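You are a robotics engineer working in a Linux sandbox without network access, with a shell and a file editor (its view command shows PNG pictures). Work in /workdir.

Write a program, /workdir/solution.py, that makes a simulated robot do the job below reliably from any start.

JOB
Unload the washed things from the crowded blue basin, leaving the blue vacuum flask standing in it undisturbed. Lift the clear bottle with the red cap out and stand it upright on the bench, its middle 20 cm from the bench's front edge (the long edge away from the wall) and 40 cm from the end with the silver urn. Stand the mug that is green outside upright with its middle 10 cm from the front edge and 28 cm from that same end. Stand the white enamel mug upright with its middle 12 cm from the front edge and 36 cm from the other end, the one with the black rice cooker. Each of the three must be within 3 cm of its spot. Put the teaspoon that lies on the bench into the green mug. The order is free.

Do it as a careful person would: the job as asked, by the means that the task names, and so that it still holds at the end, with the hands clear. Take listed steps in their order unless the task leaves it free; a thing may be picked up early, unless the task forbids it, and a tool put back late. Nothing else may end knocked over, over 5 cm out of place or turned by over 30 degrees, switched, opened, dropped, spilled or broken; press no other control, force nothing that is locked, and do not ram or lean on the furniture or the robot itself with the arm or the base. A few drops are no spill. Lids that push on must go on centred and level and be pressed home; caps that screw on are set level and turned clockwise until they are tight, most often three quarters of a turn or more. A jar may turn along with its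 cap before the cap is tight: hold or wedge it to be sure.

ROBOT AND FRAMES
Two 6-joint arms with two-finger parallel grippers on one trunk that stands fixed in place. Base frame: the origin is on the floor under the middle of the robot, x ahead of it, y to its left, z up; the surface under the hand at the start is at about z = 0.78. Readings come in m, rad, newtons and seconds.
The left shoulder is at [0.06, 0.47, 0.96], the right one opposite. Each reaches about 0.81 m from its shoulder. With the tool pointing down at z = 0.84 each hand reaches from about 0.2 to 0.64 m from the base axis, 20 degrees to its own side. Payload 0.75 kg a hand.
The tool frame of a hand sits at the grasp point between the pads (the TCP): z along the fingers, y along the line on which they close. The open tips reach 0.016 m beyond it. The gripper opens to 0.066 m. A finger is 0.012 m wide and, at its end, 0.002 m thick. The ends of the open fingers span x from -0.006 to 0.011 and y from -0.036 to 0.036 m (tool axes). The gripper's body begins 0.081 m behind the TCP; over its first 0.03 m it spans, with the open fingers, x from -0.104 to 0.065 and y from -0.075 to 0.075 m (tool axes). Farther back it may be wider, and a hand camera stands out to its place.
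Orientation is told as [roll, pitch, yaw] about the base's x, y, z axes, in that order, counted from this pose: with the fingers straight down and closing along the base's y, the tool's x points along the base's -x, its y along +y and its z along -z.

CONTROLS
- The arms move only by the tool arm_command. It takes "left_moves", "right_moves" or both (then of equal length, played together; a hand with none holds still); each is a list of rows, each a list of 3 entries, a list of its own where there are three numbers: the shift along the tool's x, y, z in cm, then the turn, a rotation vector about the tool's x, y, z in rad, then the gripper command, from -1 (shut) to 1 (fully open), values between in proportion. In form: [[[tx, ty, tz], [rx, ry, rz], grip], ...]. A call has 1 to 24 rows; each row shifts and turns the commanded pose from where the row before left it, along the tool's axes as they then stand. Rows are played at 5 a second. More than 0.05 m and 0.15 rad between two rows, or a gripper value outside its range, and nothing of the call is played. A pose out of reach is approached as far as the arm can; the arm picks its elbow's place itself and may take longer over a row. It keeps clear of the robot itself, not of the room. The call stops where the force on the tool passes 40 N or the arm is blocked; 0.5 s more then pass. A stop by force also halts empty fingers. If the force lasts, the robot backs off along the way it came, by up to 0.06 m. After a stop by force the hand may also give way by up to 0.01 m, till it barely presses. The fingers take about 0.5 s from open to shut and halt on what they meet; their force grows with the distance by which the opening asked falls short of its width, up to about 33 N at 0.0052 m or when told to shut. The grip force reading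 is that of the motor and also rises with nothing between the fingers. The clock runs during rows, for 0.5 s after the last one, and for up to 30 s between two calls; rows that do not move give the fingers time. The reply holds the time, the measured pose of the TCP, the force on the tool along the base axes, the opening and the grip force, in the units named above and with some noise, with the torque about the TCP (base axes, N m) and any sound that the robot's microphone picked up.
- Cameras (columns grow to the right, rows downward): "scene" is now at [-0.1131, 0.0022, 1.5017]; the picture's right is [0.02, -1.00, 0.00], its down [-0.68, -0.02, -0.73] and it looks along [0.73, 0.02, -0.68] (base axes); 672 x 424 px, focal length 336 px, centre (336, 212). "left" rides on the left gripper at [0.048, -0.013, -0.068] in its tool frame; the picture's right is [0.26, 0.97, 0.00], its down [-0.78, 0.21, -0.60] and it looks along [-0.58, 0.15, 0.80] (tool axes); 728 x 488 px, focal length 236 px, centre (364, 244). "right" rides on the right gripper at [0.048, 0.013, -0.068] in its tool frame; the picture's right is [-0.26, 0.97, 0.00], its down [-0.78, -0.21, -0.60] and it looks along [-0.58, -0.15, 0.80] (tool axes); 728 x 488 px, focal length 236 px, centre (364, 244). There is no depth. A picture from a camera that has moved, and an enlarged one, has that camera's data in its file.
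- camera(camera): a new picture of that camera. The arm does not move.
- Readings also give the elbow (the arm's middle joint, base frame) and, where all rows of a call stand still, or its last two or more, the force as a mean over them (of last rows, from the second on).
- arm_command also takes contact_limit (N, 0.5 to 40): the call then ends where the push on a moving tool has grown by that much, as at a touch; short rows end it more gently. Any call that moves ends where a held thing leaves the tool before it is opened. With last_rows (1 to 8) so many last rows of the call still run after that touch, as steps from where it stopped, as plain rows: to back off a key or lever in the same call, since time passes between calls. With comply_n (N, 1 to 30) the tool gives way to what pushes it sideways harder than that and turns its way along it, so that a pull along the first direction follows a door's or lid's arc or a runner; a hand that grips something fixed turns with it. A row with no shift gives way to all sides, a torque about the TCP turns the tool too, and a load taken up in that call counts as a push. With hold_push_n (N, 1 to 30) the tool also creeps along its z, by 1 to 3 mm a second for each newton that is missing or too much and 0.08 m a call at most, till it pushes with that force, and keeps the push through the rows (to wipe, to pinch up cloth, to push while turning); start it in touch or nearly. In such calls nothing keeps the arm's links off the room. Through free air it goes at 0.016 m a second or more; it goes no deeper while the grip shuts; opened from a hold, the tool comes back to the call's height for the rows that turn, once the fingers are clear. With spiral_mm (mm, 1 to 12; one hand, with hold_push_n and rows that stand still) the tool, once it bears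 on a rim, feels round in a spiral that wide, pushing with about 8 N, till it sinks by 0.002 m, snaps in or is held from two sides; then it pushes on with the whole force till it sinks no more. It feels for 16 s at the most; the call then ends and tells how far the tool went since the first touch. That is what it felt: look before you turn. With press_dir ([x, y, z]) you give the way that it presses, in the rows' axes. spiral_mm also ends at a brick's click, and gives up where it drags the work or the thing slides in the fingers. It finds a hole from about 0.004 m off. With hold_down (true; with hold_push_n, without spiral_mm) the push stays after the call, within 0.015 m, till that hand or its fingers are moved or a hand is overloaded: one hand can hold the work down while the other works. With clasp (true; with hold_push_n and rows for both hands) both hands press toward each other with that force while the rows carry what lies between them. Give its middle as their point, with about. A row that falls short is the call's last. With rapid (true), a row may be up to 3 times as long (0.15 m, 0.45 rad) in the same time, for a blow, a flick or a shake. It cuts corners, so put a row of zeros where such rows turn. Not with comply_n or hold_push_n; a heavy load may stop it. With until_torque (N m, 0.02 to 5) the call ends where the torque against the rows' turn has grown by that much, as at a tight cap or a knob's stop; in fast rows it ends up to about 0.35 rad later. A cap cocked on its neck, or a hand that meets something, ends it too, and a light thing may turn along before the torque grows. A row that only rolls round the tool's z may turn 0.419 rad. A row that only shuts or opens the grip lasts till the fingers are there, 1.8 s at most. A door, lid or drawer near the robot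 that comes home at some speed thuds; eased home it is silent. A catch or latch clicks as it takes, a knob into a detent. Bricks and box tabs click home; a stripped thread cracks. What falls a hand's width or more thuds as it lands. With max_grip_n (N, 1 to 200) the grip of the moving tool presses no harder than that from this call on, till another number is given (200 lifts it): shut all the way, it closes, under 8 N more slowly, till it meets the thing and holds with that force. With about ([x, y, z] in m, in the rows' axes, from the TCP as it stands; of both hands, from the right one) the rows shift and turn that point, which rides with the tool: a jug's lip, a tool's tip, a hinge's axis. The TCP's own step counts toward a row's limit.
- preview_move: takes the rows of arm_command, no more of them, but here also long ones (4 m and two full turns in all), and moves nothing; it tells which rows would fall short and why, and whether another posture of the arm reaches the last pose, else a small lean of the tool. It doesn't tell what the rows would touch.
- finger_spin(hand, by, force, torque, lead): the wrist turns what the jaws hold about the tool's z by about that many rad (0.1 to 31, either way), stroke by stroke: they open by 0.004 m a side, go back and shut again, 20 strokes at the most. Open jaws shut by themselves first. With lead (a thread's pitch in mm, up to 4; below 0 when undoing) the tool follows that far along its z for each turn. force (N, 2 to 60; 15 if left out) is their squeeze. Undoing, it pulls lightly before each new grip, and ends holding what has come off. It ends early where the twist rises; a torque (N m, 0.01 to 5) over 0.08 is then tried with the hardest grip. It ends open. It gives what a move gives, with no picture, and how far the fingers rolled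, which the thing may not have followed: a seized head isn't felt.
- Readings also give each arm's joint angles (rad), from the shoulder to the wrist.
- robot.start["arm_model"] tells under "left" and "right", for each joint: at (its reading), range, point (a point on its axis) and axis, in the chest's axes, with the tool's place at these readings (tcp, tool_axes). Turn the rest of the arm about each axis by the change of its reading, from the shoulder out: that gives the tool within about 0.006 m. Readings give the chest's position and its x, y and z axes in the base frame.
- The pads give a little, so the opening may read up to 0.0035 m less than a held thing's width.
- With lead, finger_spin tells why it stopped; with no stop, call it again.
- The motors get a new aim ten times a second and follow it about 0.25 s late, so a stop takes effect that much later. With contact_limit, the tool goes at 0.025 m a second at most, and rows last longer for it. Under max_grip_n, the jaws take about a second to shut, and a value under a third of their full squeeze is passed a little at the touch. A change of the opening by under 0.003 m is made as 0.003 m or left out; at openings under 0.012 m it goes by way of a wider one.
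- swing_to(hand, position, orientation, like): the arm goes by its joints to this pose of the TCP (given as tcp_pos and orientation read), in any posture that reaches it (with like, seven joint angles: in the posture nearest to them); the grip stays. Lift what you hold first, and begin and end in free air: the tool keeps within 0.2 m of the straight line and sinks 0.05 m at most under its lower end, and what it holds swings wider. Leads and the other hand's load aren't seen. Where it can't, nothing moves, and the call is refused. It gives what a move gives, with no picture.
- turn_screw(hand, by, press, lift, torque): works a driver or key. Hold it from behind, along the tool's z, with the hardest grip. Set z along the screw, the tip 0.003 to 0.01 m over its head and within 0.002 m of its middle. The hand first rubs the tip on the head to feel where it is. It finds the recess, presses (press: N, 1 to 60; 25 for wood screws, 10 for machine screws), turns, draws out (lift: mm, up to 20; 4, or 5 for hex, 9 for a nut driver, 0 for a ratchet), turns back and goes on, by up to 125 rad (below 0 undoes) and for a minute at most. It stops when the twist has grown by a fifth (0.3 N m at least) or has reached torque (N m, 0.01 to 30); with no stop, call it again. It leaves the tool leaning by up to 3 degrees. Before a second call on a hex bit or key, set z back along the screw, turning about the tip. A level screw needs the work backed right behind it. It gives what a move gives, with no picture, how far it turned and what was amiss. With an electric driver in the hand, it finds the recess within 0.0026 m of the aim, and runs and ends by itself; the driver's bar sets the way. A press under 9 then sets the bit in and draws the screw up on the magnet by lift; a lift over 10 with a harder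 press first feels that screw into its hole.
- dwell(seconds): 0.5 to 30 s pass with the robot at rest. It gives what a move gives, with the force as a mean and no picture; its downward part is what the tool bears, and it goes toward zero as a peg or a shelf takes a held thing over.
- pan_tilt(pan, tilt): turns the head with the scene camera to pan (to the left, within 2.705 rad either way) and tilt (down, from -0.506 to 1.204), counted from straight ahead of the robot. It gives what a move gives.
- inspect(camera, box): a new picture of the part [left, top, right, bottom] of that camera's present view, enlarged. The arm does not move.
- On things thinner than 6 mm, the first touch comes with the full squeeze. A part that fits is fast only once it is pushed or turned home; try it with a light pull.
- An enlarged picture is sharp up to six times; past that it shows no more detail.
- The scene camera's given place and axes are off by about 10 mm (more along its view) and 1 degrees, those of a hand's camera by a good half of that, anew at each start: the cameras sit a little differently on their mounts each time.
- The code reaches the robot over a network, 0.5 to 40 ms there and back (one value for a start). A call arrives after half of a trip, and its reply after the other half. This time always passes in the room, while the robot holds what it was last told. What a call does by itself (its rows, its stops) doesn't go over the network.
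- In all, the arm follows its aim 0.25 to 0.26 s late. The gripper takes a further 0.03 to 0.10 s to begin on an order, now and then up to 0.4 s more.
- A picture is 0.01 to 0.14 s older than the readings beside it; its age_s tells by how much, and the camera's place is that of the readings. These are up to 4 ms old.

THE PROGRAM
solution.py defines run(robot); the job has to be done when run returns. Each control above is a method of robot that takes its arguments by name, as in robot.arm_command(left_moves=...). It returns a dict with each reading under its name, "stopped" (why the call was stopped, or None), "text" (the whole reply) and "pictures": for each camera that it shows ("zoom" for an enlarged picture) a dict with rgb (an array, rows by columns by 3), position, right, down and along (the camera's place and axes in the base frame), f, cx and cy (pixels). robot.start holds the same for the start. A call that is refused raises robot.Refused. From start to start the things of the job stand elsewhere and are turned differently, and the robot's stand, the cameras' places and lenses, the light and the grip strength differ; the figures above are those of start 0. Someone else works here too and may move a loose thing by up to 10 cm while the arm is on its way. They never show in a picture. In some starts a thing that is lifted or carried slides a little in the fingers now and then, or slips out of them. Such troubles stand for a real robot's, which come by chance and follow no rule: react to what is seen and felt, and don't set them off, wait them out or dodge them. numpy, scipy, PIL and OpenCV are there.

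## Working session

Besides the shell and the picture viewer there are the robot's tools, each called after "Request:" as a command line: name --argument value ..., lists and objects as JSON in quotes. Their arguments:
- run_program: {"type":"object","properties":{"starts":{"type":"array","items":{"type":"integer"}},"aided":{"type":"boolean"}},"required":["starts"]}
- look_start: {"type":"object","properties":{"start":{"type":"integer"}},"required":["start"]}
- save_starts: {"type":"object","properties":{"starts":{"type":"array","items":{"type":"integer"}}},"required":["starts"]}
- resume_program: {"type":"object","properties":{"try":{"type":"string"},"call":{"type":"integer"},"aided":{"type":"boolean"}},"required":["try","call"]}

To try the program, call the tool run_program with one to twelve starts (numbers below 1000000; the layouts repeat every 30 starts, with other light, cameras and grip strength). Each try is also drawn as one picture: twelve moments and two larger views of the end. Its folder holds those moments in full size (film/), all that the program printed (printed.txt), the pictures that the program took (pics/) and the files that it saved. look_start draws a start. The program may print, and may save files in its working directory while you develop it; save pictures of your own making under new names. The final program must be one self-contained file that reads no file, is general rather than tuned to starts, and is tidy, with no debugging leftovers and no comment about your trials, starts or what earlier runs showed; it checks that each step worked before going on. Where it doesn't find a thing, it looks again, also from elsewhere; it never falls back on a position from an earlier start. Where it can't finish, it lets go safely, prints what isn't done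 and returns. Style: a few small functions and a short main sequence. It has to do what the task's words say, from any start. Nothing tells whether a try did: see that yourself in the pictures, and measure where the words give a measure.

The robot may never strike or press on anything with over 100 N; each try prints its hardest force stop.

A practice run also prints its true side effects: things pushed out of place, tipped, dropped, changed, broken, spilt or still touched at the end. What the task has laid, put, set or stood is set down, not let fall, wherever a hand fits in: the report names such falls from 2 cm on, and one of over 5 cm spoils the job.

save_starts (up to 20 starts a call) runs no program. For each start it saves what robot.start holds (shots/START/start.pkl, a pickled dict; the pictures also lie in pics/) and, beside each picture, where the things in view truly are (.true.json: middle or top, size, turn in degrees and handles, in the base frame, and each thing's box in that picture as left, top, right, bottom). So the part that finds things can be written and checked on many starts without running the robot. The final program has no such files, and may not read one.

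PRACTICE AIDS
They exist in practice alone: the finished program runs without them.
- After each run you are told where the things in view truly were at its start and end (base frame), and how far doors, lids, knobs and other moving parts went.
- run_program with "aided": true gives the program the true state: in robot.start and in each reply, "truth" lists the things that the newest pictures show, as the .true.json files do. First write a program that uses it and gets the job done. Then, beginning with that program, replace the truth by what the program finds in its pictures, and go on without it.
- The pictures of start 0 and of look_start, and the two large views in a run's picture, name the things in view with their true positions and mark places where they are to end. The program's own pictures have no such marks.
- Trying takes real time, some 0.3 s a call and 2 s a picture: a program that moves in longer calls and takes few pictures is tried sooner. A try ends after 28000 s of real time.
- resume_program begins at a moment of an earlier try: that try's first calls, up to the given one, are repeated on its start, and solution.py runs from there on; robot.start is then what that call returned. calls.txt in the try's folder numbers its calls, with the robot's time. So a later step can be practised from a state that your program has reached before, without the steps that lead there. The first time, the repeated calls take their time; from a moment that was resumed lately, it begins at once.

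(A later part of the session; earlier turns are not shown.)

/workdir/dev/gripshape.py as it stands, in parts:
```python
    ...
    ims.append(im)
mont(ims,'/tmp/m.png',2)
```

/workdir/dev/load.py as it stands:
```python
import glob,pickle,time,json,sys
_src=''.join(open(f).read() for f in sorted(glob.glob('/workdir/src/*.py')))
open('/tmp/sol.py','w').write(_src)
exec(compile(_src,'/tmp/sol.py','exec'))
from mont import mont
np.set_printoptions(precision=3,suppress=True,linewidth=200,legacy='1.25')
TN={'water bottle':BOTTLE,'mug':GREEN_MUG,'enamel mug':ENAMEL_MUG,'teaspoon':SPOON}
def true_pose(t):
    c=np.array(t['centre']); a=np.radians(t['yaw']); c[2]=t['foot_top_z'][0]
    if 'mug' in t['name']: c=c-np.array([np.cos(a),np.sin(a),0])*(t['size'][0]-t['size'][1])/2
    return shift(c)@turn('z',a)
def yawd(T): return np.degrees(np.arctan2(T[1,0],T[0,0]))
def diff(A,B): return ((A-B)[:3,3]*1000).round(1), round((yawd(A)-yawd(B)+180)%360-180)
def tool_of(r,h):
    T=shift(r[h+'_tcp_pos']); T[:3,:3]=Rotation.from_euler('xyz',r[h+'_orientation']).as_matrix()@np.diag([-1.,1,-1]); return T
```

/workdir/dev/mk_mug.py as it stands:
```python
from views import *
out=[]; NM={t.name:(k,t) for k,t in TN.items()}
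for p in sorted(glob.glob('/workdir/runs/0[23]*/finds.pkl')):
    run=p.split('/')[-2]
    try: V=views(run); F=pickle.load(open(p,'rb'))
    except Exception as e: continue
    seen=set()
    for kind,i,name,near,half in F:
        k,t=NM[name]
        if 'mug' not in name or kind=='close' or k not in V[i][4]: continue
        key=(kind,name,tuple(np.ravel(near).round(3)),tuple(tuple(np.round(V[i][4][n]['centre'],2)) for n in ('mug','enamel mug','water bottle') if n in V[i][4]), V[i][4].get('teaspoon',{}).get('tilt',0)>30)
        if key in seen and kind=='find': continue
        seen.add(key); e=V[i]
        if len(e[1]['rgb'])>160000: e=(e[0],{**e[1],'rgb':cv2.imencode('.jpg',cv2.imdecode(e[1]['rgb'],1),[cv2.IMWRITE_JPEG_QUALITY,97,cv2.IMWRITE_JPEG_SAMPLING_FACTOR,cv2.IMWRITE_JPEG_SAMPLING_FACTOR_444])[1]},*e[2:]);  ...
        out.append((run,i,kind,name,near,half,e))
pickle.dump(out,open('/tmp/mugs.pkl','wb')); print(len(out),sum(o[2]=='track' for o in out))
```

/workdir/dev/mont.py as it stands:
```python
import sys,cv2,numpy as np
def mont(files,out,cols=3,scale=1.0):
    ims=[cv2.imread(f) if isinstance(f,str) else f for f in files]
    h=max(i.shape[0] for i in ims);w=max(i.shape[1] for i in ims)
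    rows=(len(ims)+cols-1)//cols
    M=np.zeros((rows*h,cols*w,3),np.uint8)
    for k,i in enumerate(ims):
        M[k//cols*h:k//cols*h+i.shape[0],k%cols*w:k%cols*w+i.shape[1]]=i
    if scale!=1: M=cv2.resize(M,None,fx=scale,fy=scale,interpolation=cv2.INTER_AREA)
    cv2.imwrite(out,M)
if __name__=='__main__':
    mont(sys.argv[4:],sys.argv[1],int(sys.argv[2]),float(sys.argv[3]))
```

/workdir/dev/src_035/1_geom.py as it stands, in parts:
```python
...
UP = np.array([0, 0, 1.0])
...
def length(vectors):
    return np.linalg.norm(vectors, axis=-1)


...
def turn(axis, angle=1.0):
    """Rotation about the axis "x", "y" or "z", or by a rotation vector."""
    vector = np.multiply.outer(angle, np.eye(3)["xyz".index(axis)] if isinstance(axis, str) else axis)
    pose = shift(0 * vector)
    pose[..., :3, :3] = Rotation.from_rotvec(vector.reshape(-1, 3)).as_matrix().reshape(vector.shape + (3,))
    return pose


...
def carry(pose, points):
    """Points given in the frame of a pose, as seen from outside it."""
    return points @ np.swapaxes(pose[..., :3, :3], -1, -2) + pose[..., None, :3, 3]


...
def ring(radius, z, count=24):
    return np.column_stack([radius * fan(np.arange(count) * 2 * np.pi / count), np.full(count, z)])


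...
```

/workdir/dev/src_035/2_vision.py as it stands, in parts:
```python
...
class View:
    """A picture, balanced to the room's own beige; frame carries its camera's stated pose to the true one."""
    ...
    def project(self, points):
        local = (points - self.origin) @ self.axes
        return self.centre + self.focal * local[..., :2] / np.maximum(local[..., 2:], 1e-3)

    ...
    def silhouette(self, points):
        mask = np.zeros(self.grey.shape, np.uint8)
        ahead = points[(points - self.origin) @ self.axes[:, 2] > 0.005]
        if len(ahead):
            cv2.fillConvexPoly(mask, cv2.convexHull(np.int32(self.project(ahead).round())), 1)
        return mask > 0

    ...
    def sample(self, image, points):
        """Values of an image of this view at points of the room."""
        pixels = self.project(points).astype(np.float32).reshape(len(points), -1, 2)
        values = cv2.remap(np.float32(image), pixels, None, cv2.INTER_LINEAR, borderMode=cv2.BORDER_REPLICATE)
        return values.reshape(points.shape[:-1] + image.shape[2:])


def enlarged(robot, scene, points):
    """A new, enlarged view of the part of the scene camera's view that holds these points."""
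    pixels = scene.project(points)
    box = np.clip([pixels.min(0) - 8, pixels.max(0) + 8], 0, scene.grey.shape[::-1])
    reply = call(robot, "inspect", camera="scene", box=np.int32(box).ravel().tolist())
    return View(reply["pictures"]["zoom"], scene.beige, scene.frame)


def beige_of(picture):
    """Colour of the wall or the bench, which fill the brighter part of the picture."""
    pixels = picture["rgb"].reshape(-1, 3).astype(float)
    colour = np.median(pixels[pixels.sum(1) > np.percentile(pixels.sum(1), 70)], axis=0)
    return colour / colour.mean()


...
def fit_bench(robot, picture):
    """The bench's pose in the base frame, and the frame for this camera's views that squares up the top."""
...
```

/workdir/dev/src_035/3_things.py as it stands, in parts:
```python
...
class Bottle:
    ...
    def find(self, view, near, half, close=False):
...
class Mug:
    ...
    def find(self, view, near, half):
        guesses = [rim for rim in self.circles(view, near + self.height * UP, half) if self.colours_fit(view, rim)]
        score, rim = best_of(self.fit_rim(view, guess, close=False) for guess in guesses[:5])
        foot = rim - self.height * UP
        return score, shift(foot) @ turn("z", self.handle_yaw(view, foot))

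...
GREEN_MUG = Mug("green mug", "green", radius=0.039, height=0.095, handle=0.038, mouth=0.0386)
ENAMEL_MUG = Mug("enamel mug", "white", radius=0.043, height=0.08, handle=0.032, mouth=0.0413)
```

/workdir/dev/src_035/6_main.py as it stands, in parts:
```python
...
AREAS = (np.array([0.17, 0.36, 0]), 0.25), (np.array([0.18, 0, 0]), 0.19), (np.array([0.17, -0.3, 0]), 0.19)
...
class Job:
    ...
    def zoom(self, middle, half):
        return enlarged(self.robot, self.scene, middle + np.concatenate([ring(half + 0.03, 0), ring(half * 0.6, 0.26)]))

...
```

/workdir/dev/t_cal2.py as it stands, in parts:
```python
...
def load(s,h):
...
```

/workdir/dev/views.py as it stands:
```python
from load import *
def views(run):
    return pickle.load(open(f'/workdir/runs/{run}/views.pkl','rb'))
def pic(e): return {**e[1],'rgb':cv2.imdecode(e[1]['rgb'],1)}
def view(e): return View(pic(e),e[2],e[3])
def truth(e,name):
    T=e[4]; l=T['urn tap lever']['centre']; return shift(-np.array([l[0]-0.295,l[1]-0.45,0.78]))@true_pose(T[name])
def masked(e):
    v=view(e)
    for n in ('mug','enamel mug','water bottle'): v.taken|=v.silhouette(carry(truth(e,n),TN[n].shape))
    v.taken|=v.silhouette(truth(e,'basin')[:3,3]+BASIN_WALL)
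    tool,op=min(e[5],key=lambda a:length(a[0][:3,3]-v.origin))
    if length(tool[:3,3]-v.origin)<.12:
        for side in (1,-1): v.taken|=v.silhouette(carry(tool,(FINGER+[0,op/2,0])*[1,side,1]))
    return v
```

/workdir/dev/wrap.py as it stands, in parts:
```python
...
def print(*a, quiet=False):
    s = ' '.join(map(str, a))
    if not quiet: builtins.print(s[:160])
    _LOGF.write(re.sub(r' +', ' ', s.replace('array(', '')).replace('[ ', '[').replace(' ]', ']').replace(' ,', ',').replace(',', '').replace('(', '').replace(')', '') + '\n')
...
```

Request:
run_program --starts '[1000,1001,1002,1003,1004,1005,1006,1007,1008,1009,1010,1011]'

```text
start 1000: the program ran to its end; ended at 577 s after 283 calls; force stops 0; side effects: none; picture: runs/035_start1000/film.png
truly, at the start (base frame, m): water bottle middle [0.465, 0.047, 0.889], turned 180.0 degrees; tea bench top [0.635, 0.0, 0.78], turned -90.0 degrees; mug middle [0.565, 0.019, 0.831], turned -90.0 degrees; enamel mug middle [0.47, -0.093, 0.824], turned 90.0 degrees; teaspoon middle [0.418, 0.177, 0.787], turned -177.0 degrees; vacuum flask middle [0.575, -0.113, 0.91], turned 180.0 degrees; flask cup middle [0.575, -0.113, 1.016], turned 180.0 degrees; basin middle [0.52, -0.038, 0.855], turned -90.0 degrees
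truly, at the end (base frame, m): water bottle middle [0.528, 0.25, 0.885], turned -150.0 degrees; tea bench top [0.635, 0.0, 0.78], turned -90.0 degrees; mug middle [0.434, 0.36, 0.827], turned -55.0 degrees; enamel mug middle [0.455, -0.288, 0.82], turned -31.0 degrees; teaspoon middle [0.433, 0.394, 0.851], turned -119.0 degrees; vacuum flask middle [0.575, -0.113, 0.91], turned 180.0 degrees; urn lid middle [0.776, 0.45, 1.187], turned -90.0 degrees; urn tap lever middle [0.62, 0.45, 0.953], turned to 0.0 degrees (shut 0.0, open 60.0)
truly, parts that move: urn tap lever turns from 0 (shut) to 60 (open) degrees: 0 at the start, 0 to 0 on the way, 0 at the end; urn heat dial turns from 180 (shut) to 0 (open) degrees: 180 at the start, 180 to 180 on the way, 180 at the end; rice cooker heat dial turns from 210 (shut) to 0 (open) degrees: 210 at the start, 210 to 210 on the way, 210 at the end
the left arm stopped in row 1 (left hand): the held thing left the tool; the commanded pose is now the measured one
the bottle did not get to its place

start 1001: the program ran to its end; ended at 567 s after 265 calls; force stops 0; side effects: none; picture: runs/035_start1001/film.png
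truly, at the start (base frame, m): water bottle middle [0.395, -0.015, 0.889], turned 180.0 degrees; tea bench top [0.585, -0.1, 0.78], turned -90.0 degrees; mug middle [0.495, -0.043, 0.831], turned -90.0 degrees; enamel mug middle [0.4, -0.155, 0.824], turned 90.0 degrees; teaspoon middle [0.356, 0.15, 0.787], turned 31.0 degrees; vacuum flask middle [0.505, -0.175, 0.91], turned 180.0 degrees; flask cup middle [0.505, -0.175, 1.016], turned 180.0 degrees; basin middle [0.45, -0.1, 0.855], turned -90.0 degrees; urn tap lever middle [0.57, 0.35, 0.953], turned to 0.0 degrees (shut 0.0, open 60.0)
truly, at the end (base frame, m): water bottle middle [0.476, 0.156, 0.885], turned -178.0 degrees; tea bench top [0.585, -0.1, 0.78], turned -90.0 degrees; mug middle [0.379, 0.262, 0.827], turned -72.0 degrees; enamel mug middle [0.398, -0.387, 0.82], turned 12.0 degrees; teaspoon middle [0.369, 0.259, 0.85], turned 78.0 degrees; vacuum flask middle [0.505, -0.175, 0.91], turned 180.0 degrees; urn lid middle [0.726, 0.35, 1.187], turned -90.0 degrees; urn tap lever middle [0.57, 0.35, 0.953], turned to 0.0 degrees (shut 0.0, open 60.0); flask cup middle [0.505, -0.175, 1.016], turned -180.0 degrees; rice cooker lid middle [0.698, -0.55, 0.995], turned -90.0 degrees
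truly, parts that move: urn tap lever turns from 0 (shut) to 60 (open) degrees: 0 at the start, 0 to 0 on the way, 0 at the end; urn heat dial turns from 180 (shut) to 0 (open) degrees: 180 at the start, 180 to 180 on the way, 180 at the end; rice cooker heat dial turns from 210 (shut) to 0 (open) degrees: 210 at the start, 210 to 210 on the way, 210 at the end

start 1002: the program ran to its end; ended at 530 s after 259 calls; force stops 0; side effects: none; picture: runs/035_start1002/film.png
truly, at the start (base frame, m): water bottle middle [0.394, 0.035, 0.889], turned 180.0 degrees; tea bench top [0.585, -0.05, 0.78], turned -90.0 degrees; mug middle [0.494, 0.007, 0.831], turned -90.0 degrees; enamel mug middle [0.399, -0.105, 0.824], turned 90.0 degrees; teaspoon middle [0.339, 0.19, 0.787], turned 180.0 degrees; vacuum flask middle [0.504, -0.125, 0.91], turned 180.0 degrees; flask cup middle [0.504, -0.125, 1.016], turned 180.0 degrees; basin middle [0.449, -0.05, 0.855], turned -90.0 degrees; urn tap lever middle [0.57, 0.4, 0.953], turned to 0.0 degrees (shut 0.0, open 60.0)
truly, at the end (base frame, m): water bottle middle [0.478, 0.204, 0.885], turned -148.0 degrees; tea bench top [0.585, -0.05, 0.78], turned -90.0 degrees; mug middle [0.377, 0.313, 0.827], turned -70.0 degrees; enamel mug middle [0.414, -0.334, 0.82], turned -1.0 degrees; teaspoon middle [0.386, 0.346, 0.852], turned -133.0 degrees; vacuum flask middle [0.504, -0.125, 0.91], turned 180.0 degrees; urn lid middle [0.726, 0.4, 1.187], turned -90.0 degrees; urn tap lever middle [0.57, 0.4, 0.953], turned to 0.0 degrees (shut 0.0, open 60.0); flask cup middle [0.504, -0.125, 1.016], turned 180.0 degrees; rice cooker lid middle [0.698, -0.5, 0.995], turned -90.0 degrees
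truly, parts that move: urn tap lever turns from 0 (shut) to 60 (open) degrees: 0 at the start, 0 to 0 on the way, 0 at the end; urn heat dial turns from 180 (shut) to 0 (open) degrees: 180 at the start, 180 to 180 on the way, 180 at the end; rice cooker heat dial turns from 210 (shut) to 0 (open) degrees: 210 at the start, 210 to 210 on the way, 210 at the end

start 1003: the program ran to its end; ended at 564 s after 252 calls; force stops 0; side effects: none; picture: runs/035_start1003/film.png
truly, at the start (base frame, m): water bottle middle [0.415, 0.011, 0.889], turned 180.0 degrees; tea bench top [0.585, -0.1, 0.78], turned -90.0 degrees; mug middle [0.515, -0.017, 0.831], turned -90.0 degrees; enamel mug middle [0.42, -0.129, 0.824], turned 90.0 degrees; teaspoon middle [0.328, 0.157, 0.787], turned -18.0 degrees; vacuum flask middle [0.525, -0.149, 0.91], turned 180.0 degrees; flask cup middle [0.525, -0.149, 1.016], turned 180.0 degrees; basin middle [0.47, -0.074, 0.855], turned -90.0 degrees; urn tap lever middle [0.57, 0.35, 0.953], turned to 0.0 degrees (shut 0.0, open 60.0)
truly, at the end (base frame, m): water bottle middle [0.469, 0.154, 0.885], turned -180.0 degrees; tea bench top [0.585, -0.1, 0.78], turned -90.0 degrees; mug middle [0.383, 0.269, 0.827], turned -26.0 degrees; enamel mug middle [0.425, -0.385, 0.82], turned 36.0 degrees; teaspoon middle [0.357, 0.259, 0.85], turned 72.0 degrees; vacuum flask middle [0.525, -0.149, 0.91], turned 180.0 degrees; urn lid middle [0.726, 0.35, 1.187], turned -90.0 degrees; urn tap lever middle [0.57, 0.35, 0.953], turned to 0.0 degrees (shut 0.0, open 60.0); flask cup middle [0.525, -0.149, 1.016], turned 180.0 degrees; rice cooker lid middle [0.698, -0.55, 0.995], turned -90.0 degrees
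truly, parts that move: urn tap lever turns from 0 (shut) to 60 (open) degrees: 0 at the start, 0 to 0 on the way, 0 at the end; urn heat dial turns from 180 (shut) to 0 (open) degrees: 180 at the start, 180 to 180 on the way, 180 at the end; rice cooker heat dial turns from 210 (shut) to 0 (open) degrees: 210 at the start, 210 to 210 on the way, 210 at the end
the right arm stopped in row 10 (right hand): the held thing left the tool; the commanded pose is now the measured one
the enamel mug did not get to its place

start 1004: the program ran to its end; ended at 585 s after 272 calls; force stops 0; side effects: none; picture: runs/035_start1004/film.png
truly, at the start (base frame, m): water bottle middle [0.395, 0.035, 0.889], turned 180.0 degrees; tea bench top [0.585, -0.05, 0.78], turned -90.0 degrees; mug middle [0.495, 0.007, 0.831], turned -90.0 degrees; enamel mug middle [0.4, -0.105, 0.824], turned 90.0 degrees; teaspoon middle [0.345, 0.207, 0.787], turned -7.0 degrees; vacuum flask middle [0.505, -0.125, 0.91], turned -180.0 degrees; flask cup middle [0.505, -0.125, 1.016], turned 180.0 degrees; basin middle [0.45, -0.05, 0.855], turned -90.0 degrees; urn tap lever middle [0.57, 0.4, 0.953], turned to 0.0 degrees (shut 0.0, open 60.0)
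truly, at the end (base frame, m): water bottle middle [0.476, 0.197, 0.885], turned -165.0 degrees; tea bench top [0.585, -0.05, 0.78], turned -90.0 degrees; mug middle [0.383, 0.327, 0.827], turned 45.0 degrees; enamel mug middle [0.409, -0.336, 0.82], turned 2.0 degrees; teaspoon middle [0.36, 0.297, 0.85], turned 59.0 degrees; vacuum flask middle [0.505, -0.125, 0.91], turned 180.0 degrees; urn lid middle [0.726, 0.4, 1.187], turned -90.0 degrees; urn tap lever middle [0.57, 0.4, 0.953], turned to 0.0 degrees (shut 0.0, open 60.0); rice cooker lid middle [0.698, -0.5, 0.995], turned -90.0 degrees; flask cup middle [0.505, -0.125, 1.016], turned 180.0 degrees
truly, parts that move: urn tap lever turns from 0 (shut) to 60 (open) degrees: 0 at the start, 0 to 0 on the way, 0 at the end; urn heat dial turns from 180 (shut) to 0 (open) degrees: 180 at the start, 180 to 180 on the way, 180 at the end; rice cooker heat dial turns from 210 (shut) to 0 (open) degrees: 210 at the start, 210 to 210 on the way, 210 at the end
the left hand does not see the green mug where it was
the left hand does not hold the teaspoon
the teaspoon did not get to its place

start 1005: the program ran to its end; ended at 514 s after 232 calls; force stops 0; side effects: none; picture: runs/035_start1005/film.png
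truly, at the start (base frame, m): water bottle middle [0.415, -0.054, 0.889], turned 180.0 degrees; mug middle [0.515, -0.082, 0.831], turned -90.0 degrees; enamel mug middle [0.42, -0.194, 0.824], turned 90.0 degrees; teaspoon middle [0.346, 0.116, 0.787], turned -21.0 degrees; vacuum flask middle [0.525, -0.214, 0.91], turned -180.0 degrees; flask cup middle [0.525, -0.214, 1.016], turned 180.0 degrees; basin middle [0.47, -0.139, 0.855], turned -90.0 degrees; urn tap lever middle [0.57, 0.35, 0.953], turned to 0.0 degrees (shut 0.0, open 60.0)
truly, at the end (base frame, m): water bottle middle [0.482, 0.142, 0.885], turned -164.0 degrees; tea bench top [0.585, -0.1, 0.78], turned -90.0 degrees; mug middle [0.382, 0.268, 0.827], turned 7.0 degrees; enamel mug middle [0.404, -0.39, 0.82], turned -14.0 degrees; teaspoon middle [0.354, 0.248, 0.85], turned 55.0 degrees; vacuum flask middle [0.525, -0.214, 0.91], turned -180.0 degrees; urn lid middle [0.726, 0.35, 1.187], turned -90.0 degrees; flask cup middle [0.525, -0.214, 1.016], turned -180.0 degrees; urn tap lever middle [0.57, 0.35, 0.953], turned to 0.0 degrees (shut 0.0, open 60.0); rice cooker lid middle [0.698, -0.55, 0.995], turned -90.0 degrees
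truly, parts that move: urn tap lever turns from 0 (shut) to 60 (open) degrees: 0 at the start, 0 to 0 on the way, 0 at the end; urn heat dial turns from 180 (shut) to 0 (open) degrees: 180 at the start, 180 to 180 on the way, 180 at the end; rice cooker heat dial turns from 210 (shut) to 0 (open) degrees: 210 at the start, 210 to 210 on the way, 210 at the end

start 1006: the program ran to its end; ended at 551 s after 261 calls; force stops 0; side effects: none; picture: runs/035_start1006/film.png
truly, at the start (base frame, m): water bottle middle [0.465, 0.005, 0.889], turned 180.0 degrees; tea bench top [0.635, -0.1, 0.78], turned -90.0 degrees; mug middle [0.565, -0.023, 0.831], turned -90.0 degrees; enamel mug middle [0.47, -0.135, 0.824], turned 90.0 degrees; teaspoon middle [0.349, 0.211, 0.787], turned -87.0 degrees; vacuum flask middle [0.575, -0.155, 0.91], turned 180.0 degrees; flask cup middle [0.575, -0.155, 1.016], turned 180.0 degrees; basin middle [0.52, -0.08, 0.855], turned -90.0 degrees; urn tap lever middle [0.62, 0.35, 0.953], turned to 0.0 degrees (shut 0.0, open 60.0)
truly, at the end (base frame, m): water bottle middle [0.537, 0.143, 0.885], turned -179.0 degrees; tea bench top [0.635, -0.1, 0.78], turned -90.0 degrees; mug middle [0.428, 0.265, 0.827], turned -81.0 degrees; enamel mug middle [0.449, -0.394, 0.82], turned -53.0 degrees; teaspoon middle [0.445, 0.295, 0.852], turned -153.0 degrees; vacuum flask middle [0.575, -0.155, 0.91], turned 180.0 degrees; urn lid middle [0.776, 0.35, 1.187], turned -90.0 degrees; urn tap lever middle [0.62, 0.35, 0.953], turned to 0.0 degrees (shut 0.0, open 60.0); flask cup middle [0.575, -0.155, 1.016], turned 180.0 degrees
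truly, parts that move: urn tap lever turns from 0 (shut) to 60 (open) degrees: 0 at the start, 0 to 0 on the way, 0 at the end; urn heat dial turns from 180 (shut) to 0 (open) degrees: 180 at the start, 180 to 180 on the way, 180 at the end; rice cooker heat dial turns from 210 (shut) to 0 (open) degrees: 210 at the start, 210 to 210 on the way, 210 at the end

start 1007: the program ran to its end; ended at 484 s after 225 calls; force stops 0; side effects: none; picture: runs/035_start1007/film.png
truly, at the start (base frame, m): water bottle middle [0.465, 0.06, 0.889], turned 180.0 degrees; tea bench top [0.635, 0.0, 0.78], turned -90.0 degrees; mug middle [0.565, 0.032, 0.831], turned -90.0 degrees; enamel mug middle [0.47, -0.08, 0.824], turned 90.0 degrees; teaspoon middle [0.381, 0.242, 0.787], turned -43.0 degrees; vacuum flask middle [0.575, -0.1, 0.91], turned 180.0 degrees; flask cup middle [0.575, -0.1, 1.016], turned 180.0 degrees; basin middle [0.52, -0.025, 0.855], turned -90.0 degrees; urn tap lever middle [0.62, 0.45, 0.953], turned to 0.0 degrees (shut 0.0, open 60.0)
truly, at the end (base frame, m): water bottle middle [0.524, 0.253, 0.885], turned -164.0 degrees; tea bench top [0.635, 0.0, 0.78], turned -90.0 degrees; mug middle [0.435, 0.364, 0.827], turned -15.0 degrees; enamel mug middle [0.448, -0.299, 0.82], turned -82.0 degrees; teaspoon middle [0.43, 0.388, 0.852], turned -124.0 degrees; vacuum flask middle [0.575, -0.1, 0.91], turned 180.0 degrees; urn lid middle [0.776, 0.45, 1.187], turned -90.0 degrees; urn tap lever middle [0.62, 0.45, 0.953], turned to 0.0 degrees (shut 0.0, open 60.0)
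truly, parts that move: urn tap lever turns from 0 (shut) to 60 (open) degrees: 0 at the start, 0 to 0 on the way, 0 at the end; urn heat dial turns from 180 (shut) to 0 (open) degrees: 180 at the start, 180 to 180 on the way, 180 at the end; rice cooker heat dial turns from 210 (shut) to 0 (open) degrees: 210 at the start, 210 to 210 on the way, 210 at the end

start 1008: the program ran to its end; ended at 597 s after 290 calls; force stops 0; side effects: none; picture: runs/035_start1008/film.png
truly, at the start (base frame, m): water bottle middle [0.415, 0.054, 0.889], turned 180.0 degrees; tea bench top [0.585, 0.0, 0.78], turned -90.0 degrees; mug middle [0.515, 0.026, 0.831], turned -90.0 degrees; enamel mug middle [0.42, -0.086, 0.824], turned 90.0 degrees; teaspoon middle [0.336, 0.249, 0.787], turned 155.0 degrees; vacuum flask middle [0.525, -0.106, 0.91], turned 180.0 degrees; flask cup middle [0.525, -0.106, 1.016], turned 180.0 degrees; basin middle [0.47, -0.031, 0.855], turned -90.0 degrees; urn tap lever middle [0.57, 0.45, 0.953], turned to 0.0 degrees (shut 0.0, open 60.0)
truly, at the end (base frame, m): water bottle middle [0.48, 0.249, 0.885], turned -152.0 degrees; tea bench top [0.585, 0.0, 0.78], turned -90.0 degrees; mug middle [0.379, 0.37, 0.827], turned -64.0 degrees; enamel mug middle [0.403, -0.288, 0.82], turned -15.0 degrees; teaspoon middle [0.354, 0.399, 0.85], turned -30.0 degrees; vacuum flask middle [0.525, -0.106, 0.91], turned 180.0 degrees; urn lid middle [0.726, 0.45, 1.187], turned -90.0 degrees; urn tap lever middle [0.57, 0.45, 0.953], turned to 0.0 degrees (shut 0.0, open 60.0); rice cooker lid middle [0.698, -0.45, 0.995], turned -90.0 degrees; flask cup middle [0.525, -0.106, 1.016], turned 180.0 degrees
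truly, parts that move: urn tap lever turns from 0 (shut) to 60 (open) degrees: 0 at the start, 0 to 0 on the way, 0 at the end; urn heat dial turns from 180 (shut) to 0 (open) degrees: 180 at the start, 180 to 180 on the way, 180 at the end; rice cooker heat dial turns from 210 (shut) to 0 (open) degrees: 210 at the start, 210 to 210 on the way, 210 at the end
the left arm stopped in row 7 (left hand): the held thing left the tool; the commanded pose is now the measured one
the teaspoon did not get to its place

start 1009: the program ran to its end; ended at 509 s after 225 calls; force stops 0; side effects: none; picture: runs/035_start1009/film.png
truly, at the start (base frame, m): water bottle middle [0.415, 0.063, 0.889], turned 180.0 degrees; tea bench top [0.585, 0.0, 0.78], turned -90.0 degrees; mug middle [0.515, 0.035, 0.831], turned -90.0 degrees; enamel mug middle [0.42, -0.077, 0.824], turned 90.0 degrees; teaspoon middle [0.363, 0.24, 0.787], turned -12.0 degrees; vacuum flask middle [0.525, -0.097, 0.91], turned 180.0 degrees; flask cup middle [0.525, -0.097, 1.016], turned 180.0 degrees; basin middle [0.47, -0.022, 0.855], turned -90.0 degrees; urn tap lever middle [0.57, 0.45, 0.953], turned to 0.0 degrees (shut 0.0, open 60.0); water jug middle [0.735, 0.108, 0.885], turned -90.0 degrees; urn lid middle [0.726, 0.45, 1.187], turned -90.0 degrees
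truly, at the end (base frame, m): water bottle middle [0.479, 0.25, 0.885], turned -179.0 degrees; tea bench top [0.585, 0.0, 0.78], turned -90.0 degrees; mug middle [0.377, 0.38, 0.827], turned 72.0 degrees; enamel mug middle [0.41, -0.289, 0.82], turned -12.0 degrees; teaspoon middle [0.376, 0.344, 0.85], turned 98.0 degrees; vacuum flask middle [0.525, -0.097, 0.91], turned 180.0 degrees; urn lid middle [0.726, 0.45, 1.187], turned -90.0 degrees; urn tap lever middle [0.57, 0.45, 0.953], turned to 0.0 degrees (shut 0.0, open 60.0); rice cooker lid middle [0.698, -0.45, 0.995], turned -90.0 degrees
truly, parts that move: urn tap lever turns from 0 (shut) to 60 (open) degrees: 0 at the start, 0 to 0 on the way, 0 at the end; urn heat dial turns from 180 (shut) to 0 (open) degrees: 180 at the start, 180 to 180 on the way, 180 at the end; rice cooker heat dial turns from 210 (shut) to 0 (open) degrees: 210 at the start, 210 to 210 on the way, 210 at the end

start 1010: the program ran to its end; ended at 481 s after 224 calls; force stops 0; side effects: none; picture: runs/035_start1010/film.png
truly, at the start (base frame, m): water bottle middle [0.415, 0.0, 0.889], turned 180.0 degrees; tea bench top [0.585, -0.05, 0.78], turned -90.0 degrees; mug middle [0.515, -0.028, 0.831], turned -90.0 degrees; enamel mug middle [0.42, -0.14, 0.824], turned 90.0 degrees; teaspoon middle [0.332, 0.183, 0.787], turned -131.0 degrees; vacuum flask middle [0.525, -0.16, 0.91], turned 180.0 degrees; flask cup middle [0.525, -0.16, 1.016], turned 180.0 degrees; basin middle [0.47, -0.085, 0.855], turned -90.0 degrees; urn tap lever middle [0.57, 0.4, 0.953], turned to 0.0 degrees (shut 0.0, open 60.0)
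truly, at the end (base frame, m): water bottle middle [0.484, 0.196, 0.885], turned -150.0 degrees; tea bench top [0.585, -0.05, 0.78], turned -90.0 degrees; mug middle [0.386, 0.316, 0.827], turned -9.0 degrees; enamel mug middle [0.402, -0.34, 0.82], turned -13.0 degrees; teaspoon middle [0.383, 0.337, 0.852], turned -119.0 degrees; vacuum flask middle [0.525, -0.16, 0.91], turned 180.0 degrees; urn lid middle [0.726, 0.4, 1.187], turned -90.0 degrees; urn tap lever middle [0.57, 0.4, 0.953], turned to 0.0 degrees (shut 0.0, open 60.0); flask cup middle [0.525, -0.16, 1.016], turned -180.0 degrees; rice cooker lid middle [0.698, -0.5, 0.995], turned -90.0 degrees
truly, parts that move: urn tap lever turns from 0 (shut) to 60 (open) degrees: 0 at the start, 0 to 0 on the way, 0 at the end; urn heat dial turns from 180 (shut) to 0 (open) degrees: 180 at the start, 180 to 180 on the way, 180 at the end; rice cooker heat dial turns from 210 (shut) to 0 (open) degrees: 210 at the start, 210 to 210 on the way, 210 at the end

start 1011: the program ran to its end; ended at 585 s after 276 calls; force stops 0; side effects: none; picture: runs/035_start1011/film.png
truly, at the start (base frame, m): water bottle middle [0.415, 0.005, 0.889], turned 180.0 degrees; tea bench top [0.585, -0.05, 0.78], turned -90.0 degrees; mug middle [0.515, -0.023, 0.831], turned -90.0 degrees; enamel mug middle [0.42, -0.135, 0.824], turned 90.0 degrees; teaspoon middle [0.354, 0.177, 0.787], turned 145.0 degrees; vacuum flask middle [0.525, -0.155, 0.91], turned 180.0 degrees; flask cup middle [0.525, -0.155, 1.016], turned 180.0 degrees; basin middle [0.47, -0.08, 0.855], turned -90.0 degrees; urn tap lever middle [0.57, 0.4, 0.953], turned to 0.0 degrees (shut 0.0, open 60.0)
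truly, at the end (base frame, m): water bottle middle [0.481, 0.2, 0.885], turned -150.0 degrees; tea bench top [0.585, -0.05, 0.78], turned -90.0 degrees; mug middle [0.379, 0.311, 0.827], turned -70.0 degrees; enamel mug middle [0.399, -0.334, 0.82], turned 33.0 degrees; teaspoon middle [0.378, 0.35, 0.851], turned -101.0 degrees; vacuum flask middle [0.525, -0.155, 0.91], turned 180.0 degrees; urn lid middle [0.726, 0.4, 1.187], turned -90.0 degrees; urn tap lever middle [0.57, 0.4, 0.953], turned to 0.0 degrees (shut 0.0, open 60.0); flask cup middle [0.525, -0.155, 1.016], turned 180.0 degrees; rice cooker lid middle [0.698, -0.5, 0.995], turned -90.0 degrees
truly, parts that move: urn tap lever turns from 0 (shut) to 60 (open) degrees: 0 at the start, 0 to 0 on the way, 0 at the end; urn heat dial turns from 180 (shut) to 0 (open) degrees: 180 at the start, 180 to 180 on the way, 180 at the end; rice cooker heat dial turns from 210 (shut) to 0 (open) degrees: 210 at the start, 210 to 210 on the way, 210 at the end
the right hand does not see the enamel mug where it was
```

```bash
cd /workdir; cat > dev/meas.py <<'E'
import sys,numpy as np
# start topx topy | bottle x y | green x y yaw | enamel x y yaw | spoon x y z
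print('start  bottle  green(box/axis)  enamel(box/axis)  worst-to-marked  spoon-from-axis,z')
for l in sys.stdin:
    s,tx,ty,bx,by,gx,gy,ga,ex,ey,ea,sx,sy,sz=map(float,l.split()); o=np.array([tx-.31,ty]); u=lambda a:np.array([np.cos(np.radians(a)),np.sin(np.radians(a))])
    g,e=np.array([gx,gy]),np.array([ex,ey]); P=np.array([[bx,by],g,g-.019*u(ga),e,e-.016*u(ea)])-o-[[.2,.25],[.1,.37],[.1,.37],[.12,-.29],[.12,-.29]]
    n=lambda v:np.linalg.norm(v,axis=-1)*1000
    print('%d  %2.0f  %2.0f/%2.0f  %2.0f/%2.0f   %2.0f   %2.0f %.3f'%(s,*n(P),n(P-[.005,0]).max(),n(g-.019*u(ga)-[sx,sy]),sz))
E
python dev/meas.py <<'E'
1000 .635 0 .528 .25 .434 .36 -55 .455 -.288 -31 .433 .394 .851
1001 .585 -.1 .476 .156 .379 .262 -72 .398 -.387 12 .369 .259 .85
1002 .585 -.05 .478 .204 .377 .313 -70 .414 -.334 -1 .386 .346 .852
1003 .585 -.1 .469 .154 .383 .269 -26 .425 -.385 36 .357 .259 .85
1004 .585 -.05 .476 .197 .383 .327 45 .409 -.336 2 .36 .297 .85
1005 .585 -.1 .482 .142 .382 .268 7 .404 -.39 -14 .354 .248 .85
1006 .635 -.1 .537 .143 .428 .265 -81 .449 -.394 -53 .445 .295 .852
1007 .635 0 .524 .253 .435 .364 -15 .448 -.299 -82 .43 .388 .852
1008 .585 0 .48 .249 .379 .37 -64 .403 -.288 -15 .354 .399 .85
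1009 .585 0 .479 .25 .377 .38 72 .41 -.289 -12 .376 .344 .85
1010 .585 -.05 .484 .196 .386 .316 -9 .402 -.34 -13 .383 .337 .852
1011 .585 -.05 .481 .2 .379 .311 -70 .399 -.334 33 .378 .35 .851
E
cd dev; python mk_mug.py; cat > d1.py <<'E'
from views import *
D=pickle.load(open('/tmp/mugs.pkl','rb')); out=[]; ims=[]
for run,i,kind,name,near,half,e in D:
    if kind!='find' or name!='enamel mug' or near[1]>-.2: continue
    T=truth(e,name)
    if T[1,3]>-.22: continue
    v=view(e); s,P=ENAMEL_MUG.find(v,near,half); out.append((round(yawd(T)),diff(P,T)[1],run[9:]))
    if abs(out[-1][1])>20 and len(ims)<4 and out[-1][2]!=out[-2][2]:
        c=v.project(T[:3,3]+.05*UP); im=np.uint8(np.clip(v.rgb[...,::-1],0,255)).copy(); m=im.copy(); m[v.white]=(255,0,255)
        ims+=[cv2.resize(cv2.getRectSubPix(a,(150,150),tuple(map(float,c))),None,fx=1.6,fy=1.6) for a in (im,m)]
print(sorted({o[2]:o[:2] for o in out}.values()))
f=sorted(glob.glob('/workdir/runs/035_start1003/pics/*zoom.png'))[-1]; im=cv2.imread(f); ims.append(cv2.resize(im[170:320,250:400],None,fx=1.6,fy=1.6)); mont(ims,'/tmp/m.png',5,1)
E
python d1.py
```

```text
start  bottle  green(box/axis)  enamel(box/axis)  worst-to-marked  spoon-from-axis,z
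1000   3  13/ 6  10/11   13   21 0.851
1001   6   9/10   4/13   18   21 0.850
1002   5   7/12  20/ 7   15   22 0.852
1003   7   8/12  30/18   25   20 0.850
1004   3  11/ 8  15/ 4   12   19 0.850
1005  11   7/13   9/ 8   17   20 0.850
1006  14   6/14   6/10   15   23 0.852
1007   3  12/ 8   9/ 7   13   23 0.852
1008   5   4/18   8/10   19   20 0.850
1009   4  10/ 9  15/ 4   12   19 0.850
1010  10  12/ 8   7/ 9   14   24 0.852
1011   6  10/ 9   7/10   15   22 0.851
1969 252
[(-114, 2), (-96, 4), (-80, 4), (-78, 6), (-66, 2), (-59, -1), (-58, 2), (-53, -3), (-53, 1), (-47, 7), (-33, 1), (-29, 1), (-21, -15), (-18, -2), (-15, -5), (-15, -5), (-13, -7), (-13, -3), (-13, -3), (-12, -36), (-12, -4), (-11, -5), (-9, -43), (-8, -12), (-8, -4), (-7, -5), (-5, -7), (-3, -5), (-1, -7), (2, -6), (2, -6), (3, -7), (4, -8), (6, -6), (6, -6), (8, -8), (14, -6), (17, -9), (17, -9), (19, -11), (30, -6), (33, -9), (56, -4), (61, -5), (67, -7), (79, -3), (79, -3), (79, -3), (138, -158)]
```

View /tmp/m.png

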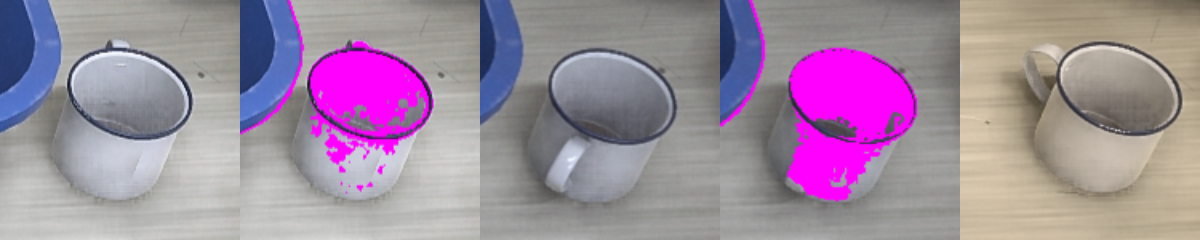

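```bash
cd /workdir/dev; ls ../runs/035_start1003/pics | grep png | tail -28 | tr '\n' ' '; cat $(ls ../runs/035_start1003/pics/*zoom.json | tail -1) | tr -d ' \n' | cut -c1-500
```

```text
134_left.png 137_left.png 139_left.png 163_zoom.png 164_zoom.png 165_zoom.png 171_left.png 174_left.png 195_zoom.png 196_zoom.png 197_zoom.png 202_right.png 206_right.png 219_zoom.png 220_zoom.png 221_zoom.png 226_right.png 228_right.png 250_zoom.png 251_zoom.png 252_zoom.png 258_left.png 261_left.png 277_zoom.png 284_zoom.png 285_zoom.png 286_zoom.png 288_left.png {"position":[-0.1189,-0.0044,1.4927],"right":[-0.0496,-0.9988,0.0],"down":[-0.7496,0.0372,-0.6609],"along":[0.66,-0.0328,-0.7505],"f":704.1,"cx":46.2,"cy":193.2,"age_s":0.037}
```

```bash
cd /workdir/dev; python - <<'E'
import cv2
from mont import mont
mont([cv2.resize(cv2.imread(f'../runs/035_start1003/pics/{n}.png'),(672,424)) for n in ('196_zoom','220_zoom','226_right')],'/tmp/m.png',3,.65)
E
```

```text
(no output)
```

View /tmp/m.png

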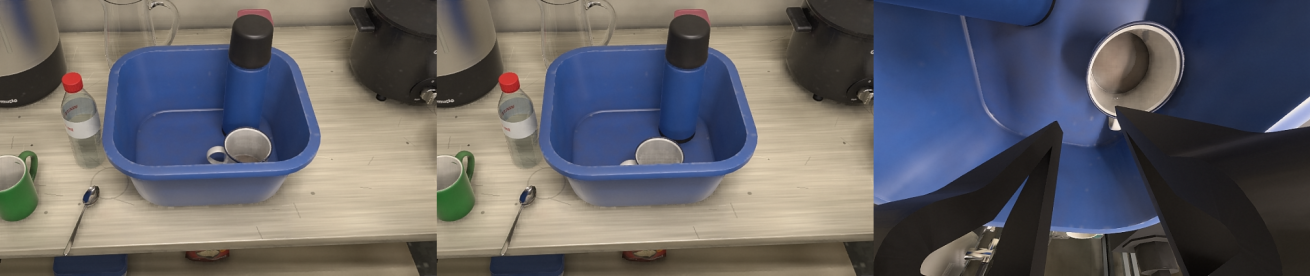

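```bash
cd /workdir/dev; cat > mk_h.py <<'E'
from views import *
D=pickle.load(open('/tmp/mugs.pkl','rb')); NM={t.name:(k,t) for k,t in TN.items()}; out=[]; seen=set()
for run,i,kind,name,near,half,e in D:
    k,t=NM[name]; T=truth(e,k)
    if kind!='find' or np.abs(T[:2,3]-near[:2]).max()>half: continue
    key=(run[9:],name,tuple(T[:2,3].round(2)),tuple(truth(e,'water bottle')[:2,3].round(1)) if T[2,3]>.002 else 0,e[1]['cx'],e[4].get('teaspoon',{}).get('tilt',0)>30 and t is GREEN_MUG)
    if key in seen: continue
    seen.add(key); v=view(e); s,P=t.find(v,near,half)
    if s>.42 and length((P-T)[:2,3])<.02: out.append((run[9:],i,name,e[:4],P[:3,3],yawd(T),T[2,3]>.002))
# unaided end views
ends={1000:(-55,-31),1001:(-72,12),1002:(-70,-1),1003:(-26,36),1004:(45,2),1005:(7,-14),1006:(-81,-53),1007:(-15,-82),1008:(-64,-15),1009:(72,-12),1010:(-9,-13),1011:(-70,33)}
def rd(f): return {**json.load(open(f[:-3]+'json')),'rgb':cv2.imread(f)[...,::-1].copy()}
for s,yaws in ends.items():
    d=f'/workdir/runs/035_start{s}/pics/'; Z=sorted(glob.glob(d+'*zoom.png')); it=iter(Z); sc=rd(sorted(glob.glob(d+'*scene.png'))[1])
    class F:
        Refused=KeyError
        def inspect(s,**k): return {'pictures':{'zoom':rd(next(it))}}
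    _,frame=fit_bench(F(),sc); b=beige_of(sc)
    jobs=[(GREEN_MUG,Z[-3],0,yaws[0],False),(ENAMEL_MUG,Z[-1],2,yaws[1],False)]+([(ENAMEL_MUG,d+'220_zoom.png',1,120,True)] if s==1003 else [])
    for t,f,a,y,inb in jobs:
        p=rd(f); sc_,P=t.find(View(p,b,frame),*AREAS[a]); out.append((str(s),f[-12:-9],t.name,(0,{**p,'rgb':cv2.imencode('.png',p['rgb'])[1]},b,frame),P[:3,3],y,inb))
pickle.dump(out,open('/tmp/h.pkl','wb')); print(len(out))
E
python mk_h.py; cat > t_h.py <<'E'
from views import *
H=pickle.load(open('/tmp/h.pkl','rb')); NM={t.name:t for t in TN.values()}
def test(fs):
    R={}
    for s,i,name,e,foot,yaw,inb in H:
        v=view(e)
        for k,f in fs.items(): R.setdefault(k,{}).setdefault((name[:2],inb),[]).append((round((np.degrees(f(NM[name],v,foot))-yaw+180)%360-180),round(yaw),s,i))
    for k,r in R.items():
        print(k)
        for kk,L in sorted(r.items()):
            E=np.abs([x[0] for x in L]); print('  ',*kk,len(L),'med',np.median(E),'>20:',(E>20).sum(),'>60:',(E>60).sum(),sorted([x for x in L if abs(x[0])>20],key=lambda x:-abs(x[0]))[:5])
if __name__=='__main__': test({'now':Mug.handle_yaw})
E
python t_h.py
```

```text
414
now
   en False 67 med 6.0 >20: 4 >60: 2 [(-158, 138, '170', 65), (104, 36, '1003', '286'), (-36, -12, '147', 60), (-28, -12, '1009', '259')]
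   en True 121 med 2.0 >20: 1 >60: 1 [(88, 120, '1003', '220')]
   gr False 119 med 2.0 >20: 0 >60: 0 []
   gr True 107 med 2.0 >20: 0 >60: 0 []
```

```bash
cd /workdir/dev; cat > d1.py <<'E'
from t_h import *
def mk(thr,wgt,hid,ks=15):
    def f(self,view,foot):
        yaws = np.radians(np.arange(0, 360, 4))
        points = foot + carry(turn("z", yaws), self.handle)
        cup = view.silhouette(foot + np.concatenate([ring(self.radius + 0.002, z) for z in (0, self.height)]))
        around = cv2.medianBlur(np.uint8(np.clip(view.rgb[..., 0], 1, 255)), ks)
        streaks = cv2.dilate(np.uint8(np.abs(view.light - np.log(np.float32(around))) > thr), np.ones((2, 2)))
        score = view.sample(np.where(cup, hid, np.maximum(getattr(view, self.colour),wgt*streaks)), points).mean(1)
        return yaws[gaussian_filter1d(score, 1.5, mode="wrap").argmax()]
    return f
P=[(.22,.6,.3),(.22,.6,.2),(.22,0,.15),(.12,.6,.3),(.12,.5,.2),(.22,.5,.12)][int(sys.argv[1])::2]
test({p:mk(*p) for p in P})
E
python d1.py 0 > /tmp/a.txt & python d1.py 1 | grep -v '\[\]'; wait; grep -v '\[\]' /tmp/a.txt
```

```text
(0.22, 0.6, 0.2)
   en False 67 med 3.0 >20: 4 >60: 1 [(166, 138, '170', 65), (-44, -8, '87', 62), (-40, -12, '147', 60), (-32, -12, '1009', '259')]
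   en True 121 med 2.0 >20: 1 >60: 1 [(88, 120, '1003', '220')]
(0.12, 0.6, 0.3)
   en False 67 med 3.0 >20: 5 >60: 1 [(170, 138, '170', 65), (-44, -8, '87', 62), (-44, -8, '123', 69), (-44, -12, '147', 60), (-32, -12, '1009', '259')]
   en True 121 med 2.0 >20: 1 >60: 1 [(88, 120, '1003', '220')]
(0.22, 0.5, 0.12)
   en False 67 med 3.0 >20: 7 >60: 4 [(81, -5, '177', 60), (73, -13, '156', 70), (-70, 138, '170', 65), (70, -14, '1005', '265'), (-44, -8, '87', 62)]
   en True 121 med 2.0 >20: 1 >60: 1 [(88, 120, '1003', '220')]
(0.22, 0.6, 0.3)
   en False 67 med 3.0 >20: 4 >60: 1 [(170, 138, '170', 65), (-44, -8, '87', 62), (-40, -12, '147', 60), (-32, -12, '1009', '259')]
   en True 121 med 2.0 >20: 1 >60: 1 [(88, 120, '1003', '220')]
(0.22, 0, 0.15)
   en False 67 med 4.0 >20: 4 >60: 1 [(-154, 138, '170', 65), (-44, -8, '123', 69), (-40, -12, '147', 60), (-28, -12, '1009', '259')]
   en True 121 med 2.0 >20: 1 >60: 1 [(88, 120, '1003', '220')]
(0.12, 0.5, 0.2)
   en False 67 med 3.0 >20: 10 >60: 8 [(99, -15, '105', 60), (99, -31, '1000', '321'), (98, -14, '1005', '265'), (92, -12, '147', 60), (88, -8, '87', 62)]
   en True 121 med 2.0 >20: 1 >60: 1 [(88, 120, '1003', '220')]
```

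```bash
cd /workdir/dev; cat > d1.py <<'E'
from t_h import *
ims=[]
for s,i,name,e,foot,yaw,inb in H:
    if (s,i) in (('1003','220'),('170',65),('147',60)) and name[0]=='e':
        v=view(e); t=ENAMEL_MUG; c=v.project(foot+.05*UP); im=np.uint8(np.clip(v.rgb[...,::-1],0,255)).copy(); m=im.copy()
        around = cv2.medianBlur(np.uint8(np.clip(v.rgb[..., 0], 1, 255)), 15); m[v.white]=(255,0,255); m[np.abs(v.light - np.log(np.float32(around))) > .22]=(0,255,0)
        for p in v.project(foot+carry(turn('z',np.radians(yaw)),t.handle)): m[int(p[1]+.5),int(p[0]+.5)]=(0,0,255)
        ims+=[cv2.resize(cv2.getRectSubPix(a,(110,110),tuple(map(float,c.round()+.5))),None,fx=2,fy=2,interpolation=0) for a in (im,m)]
mont(ims,'/tmp/m.png',6,1)
E
python d1.py
```

```text
(no output)
```

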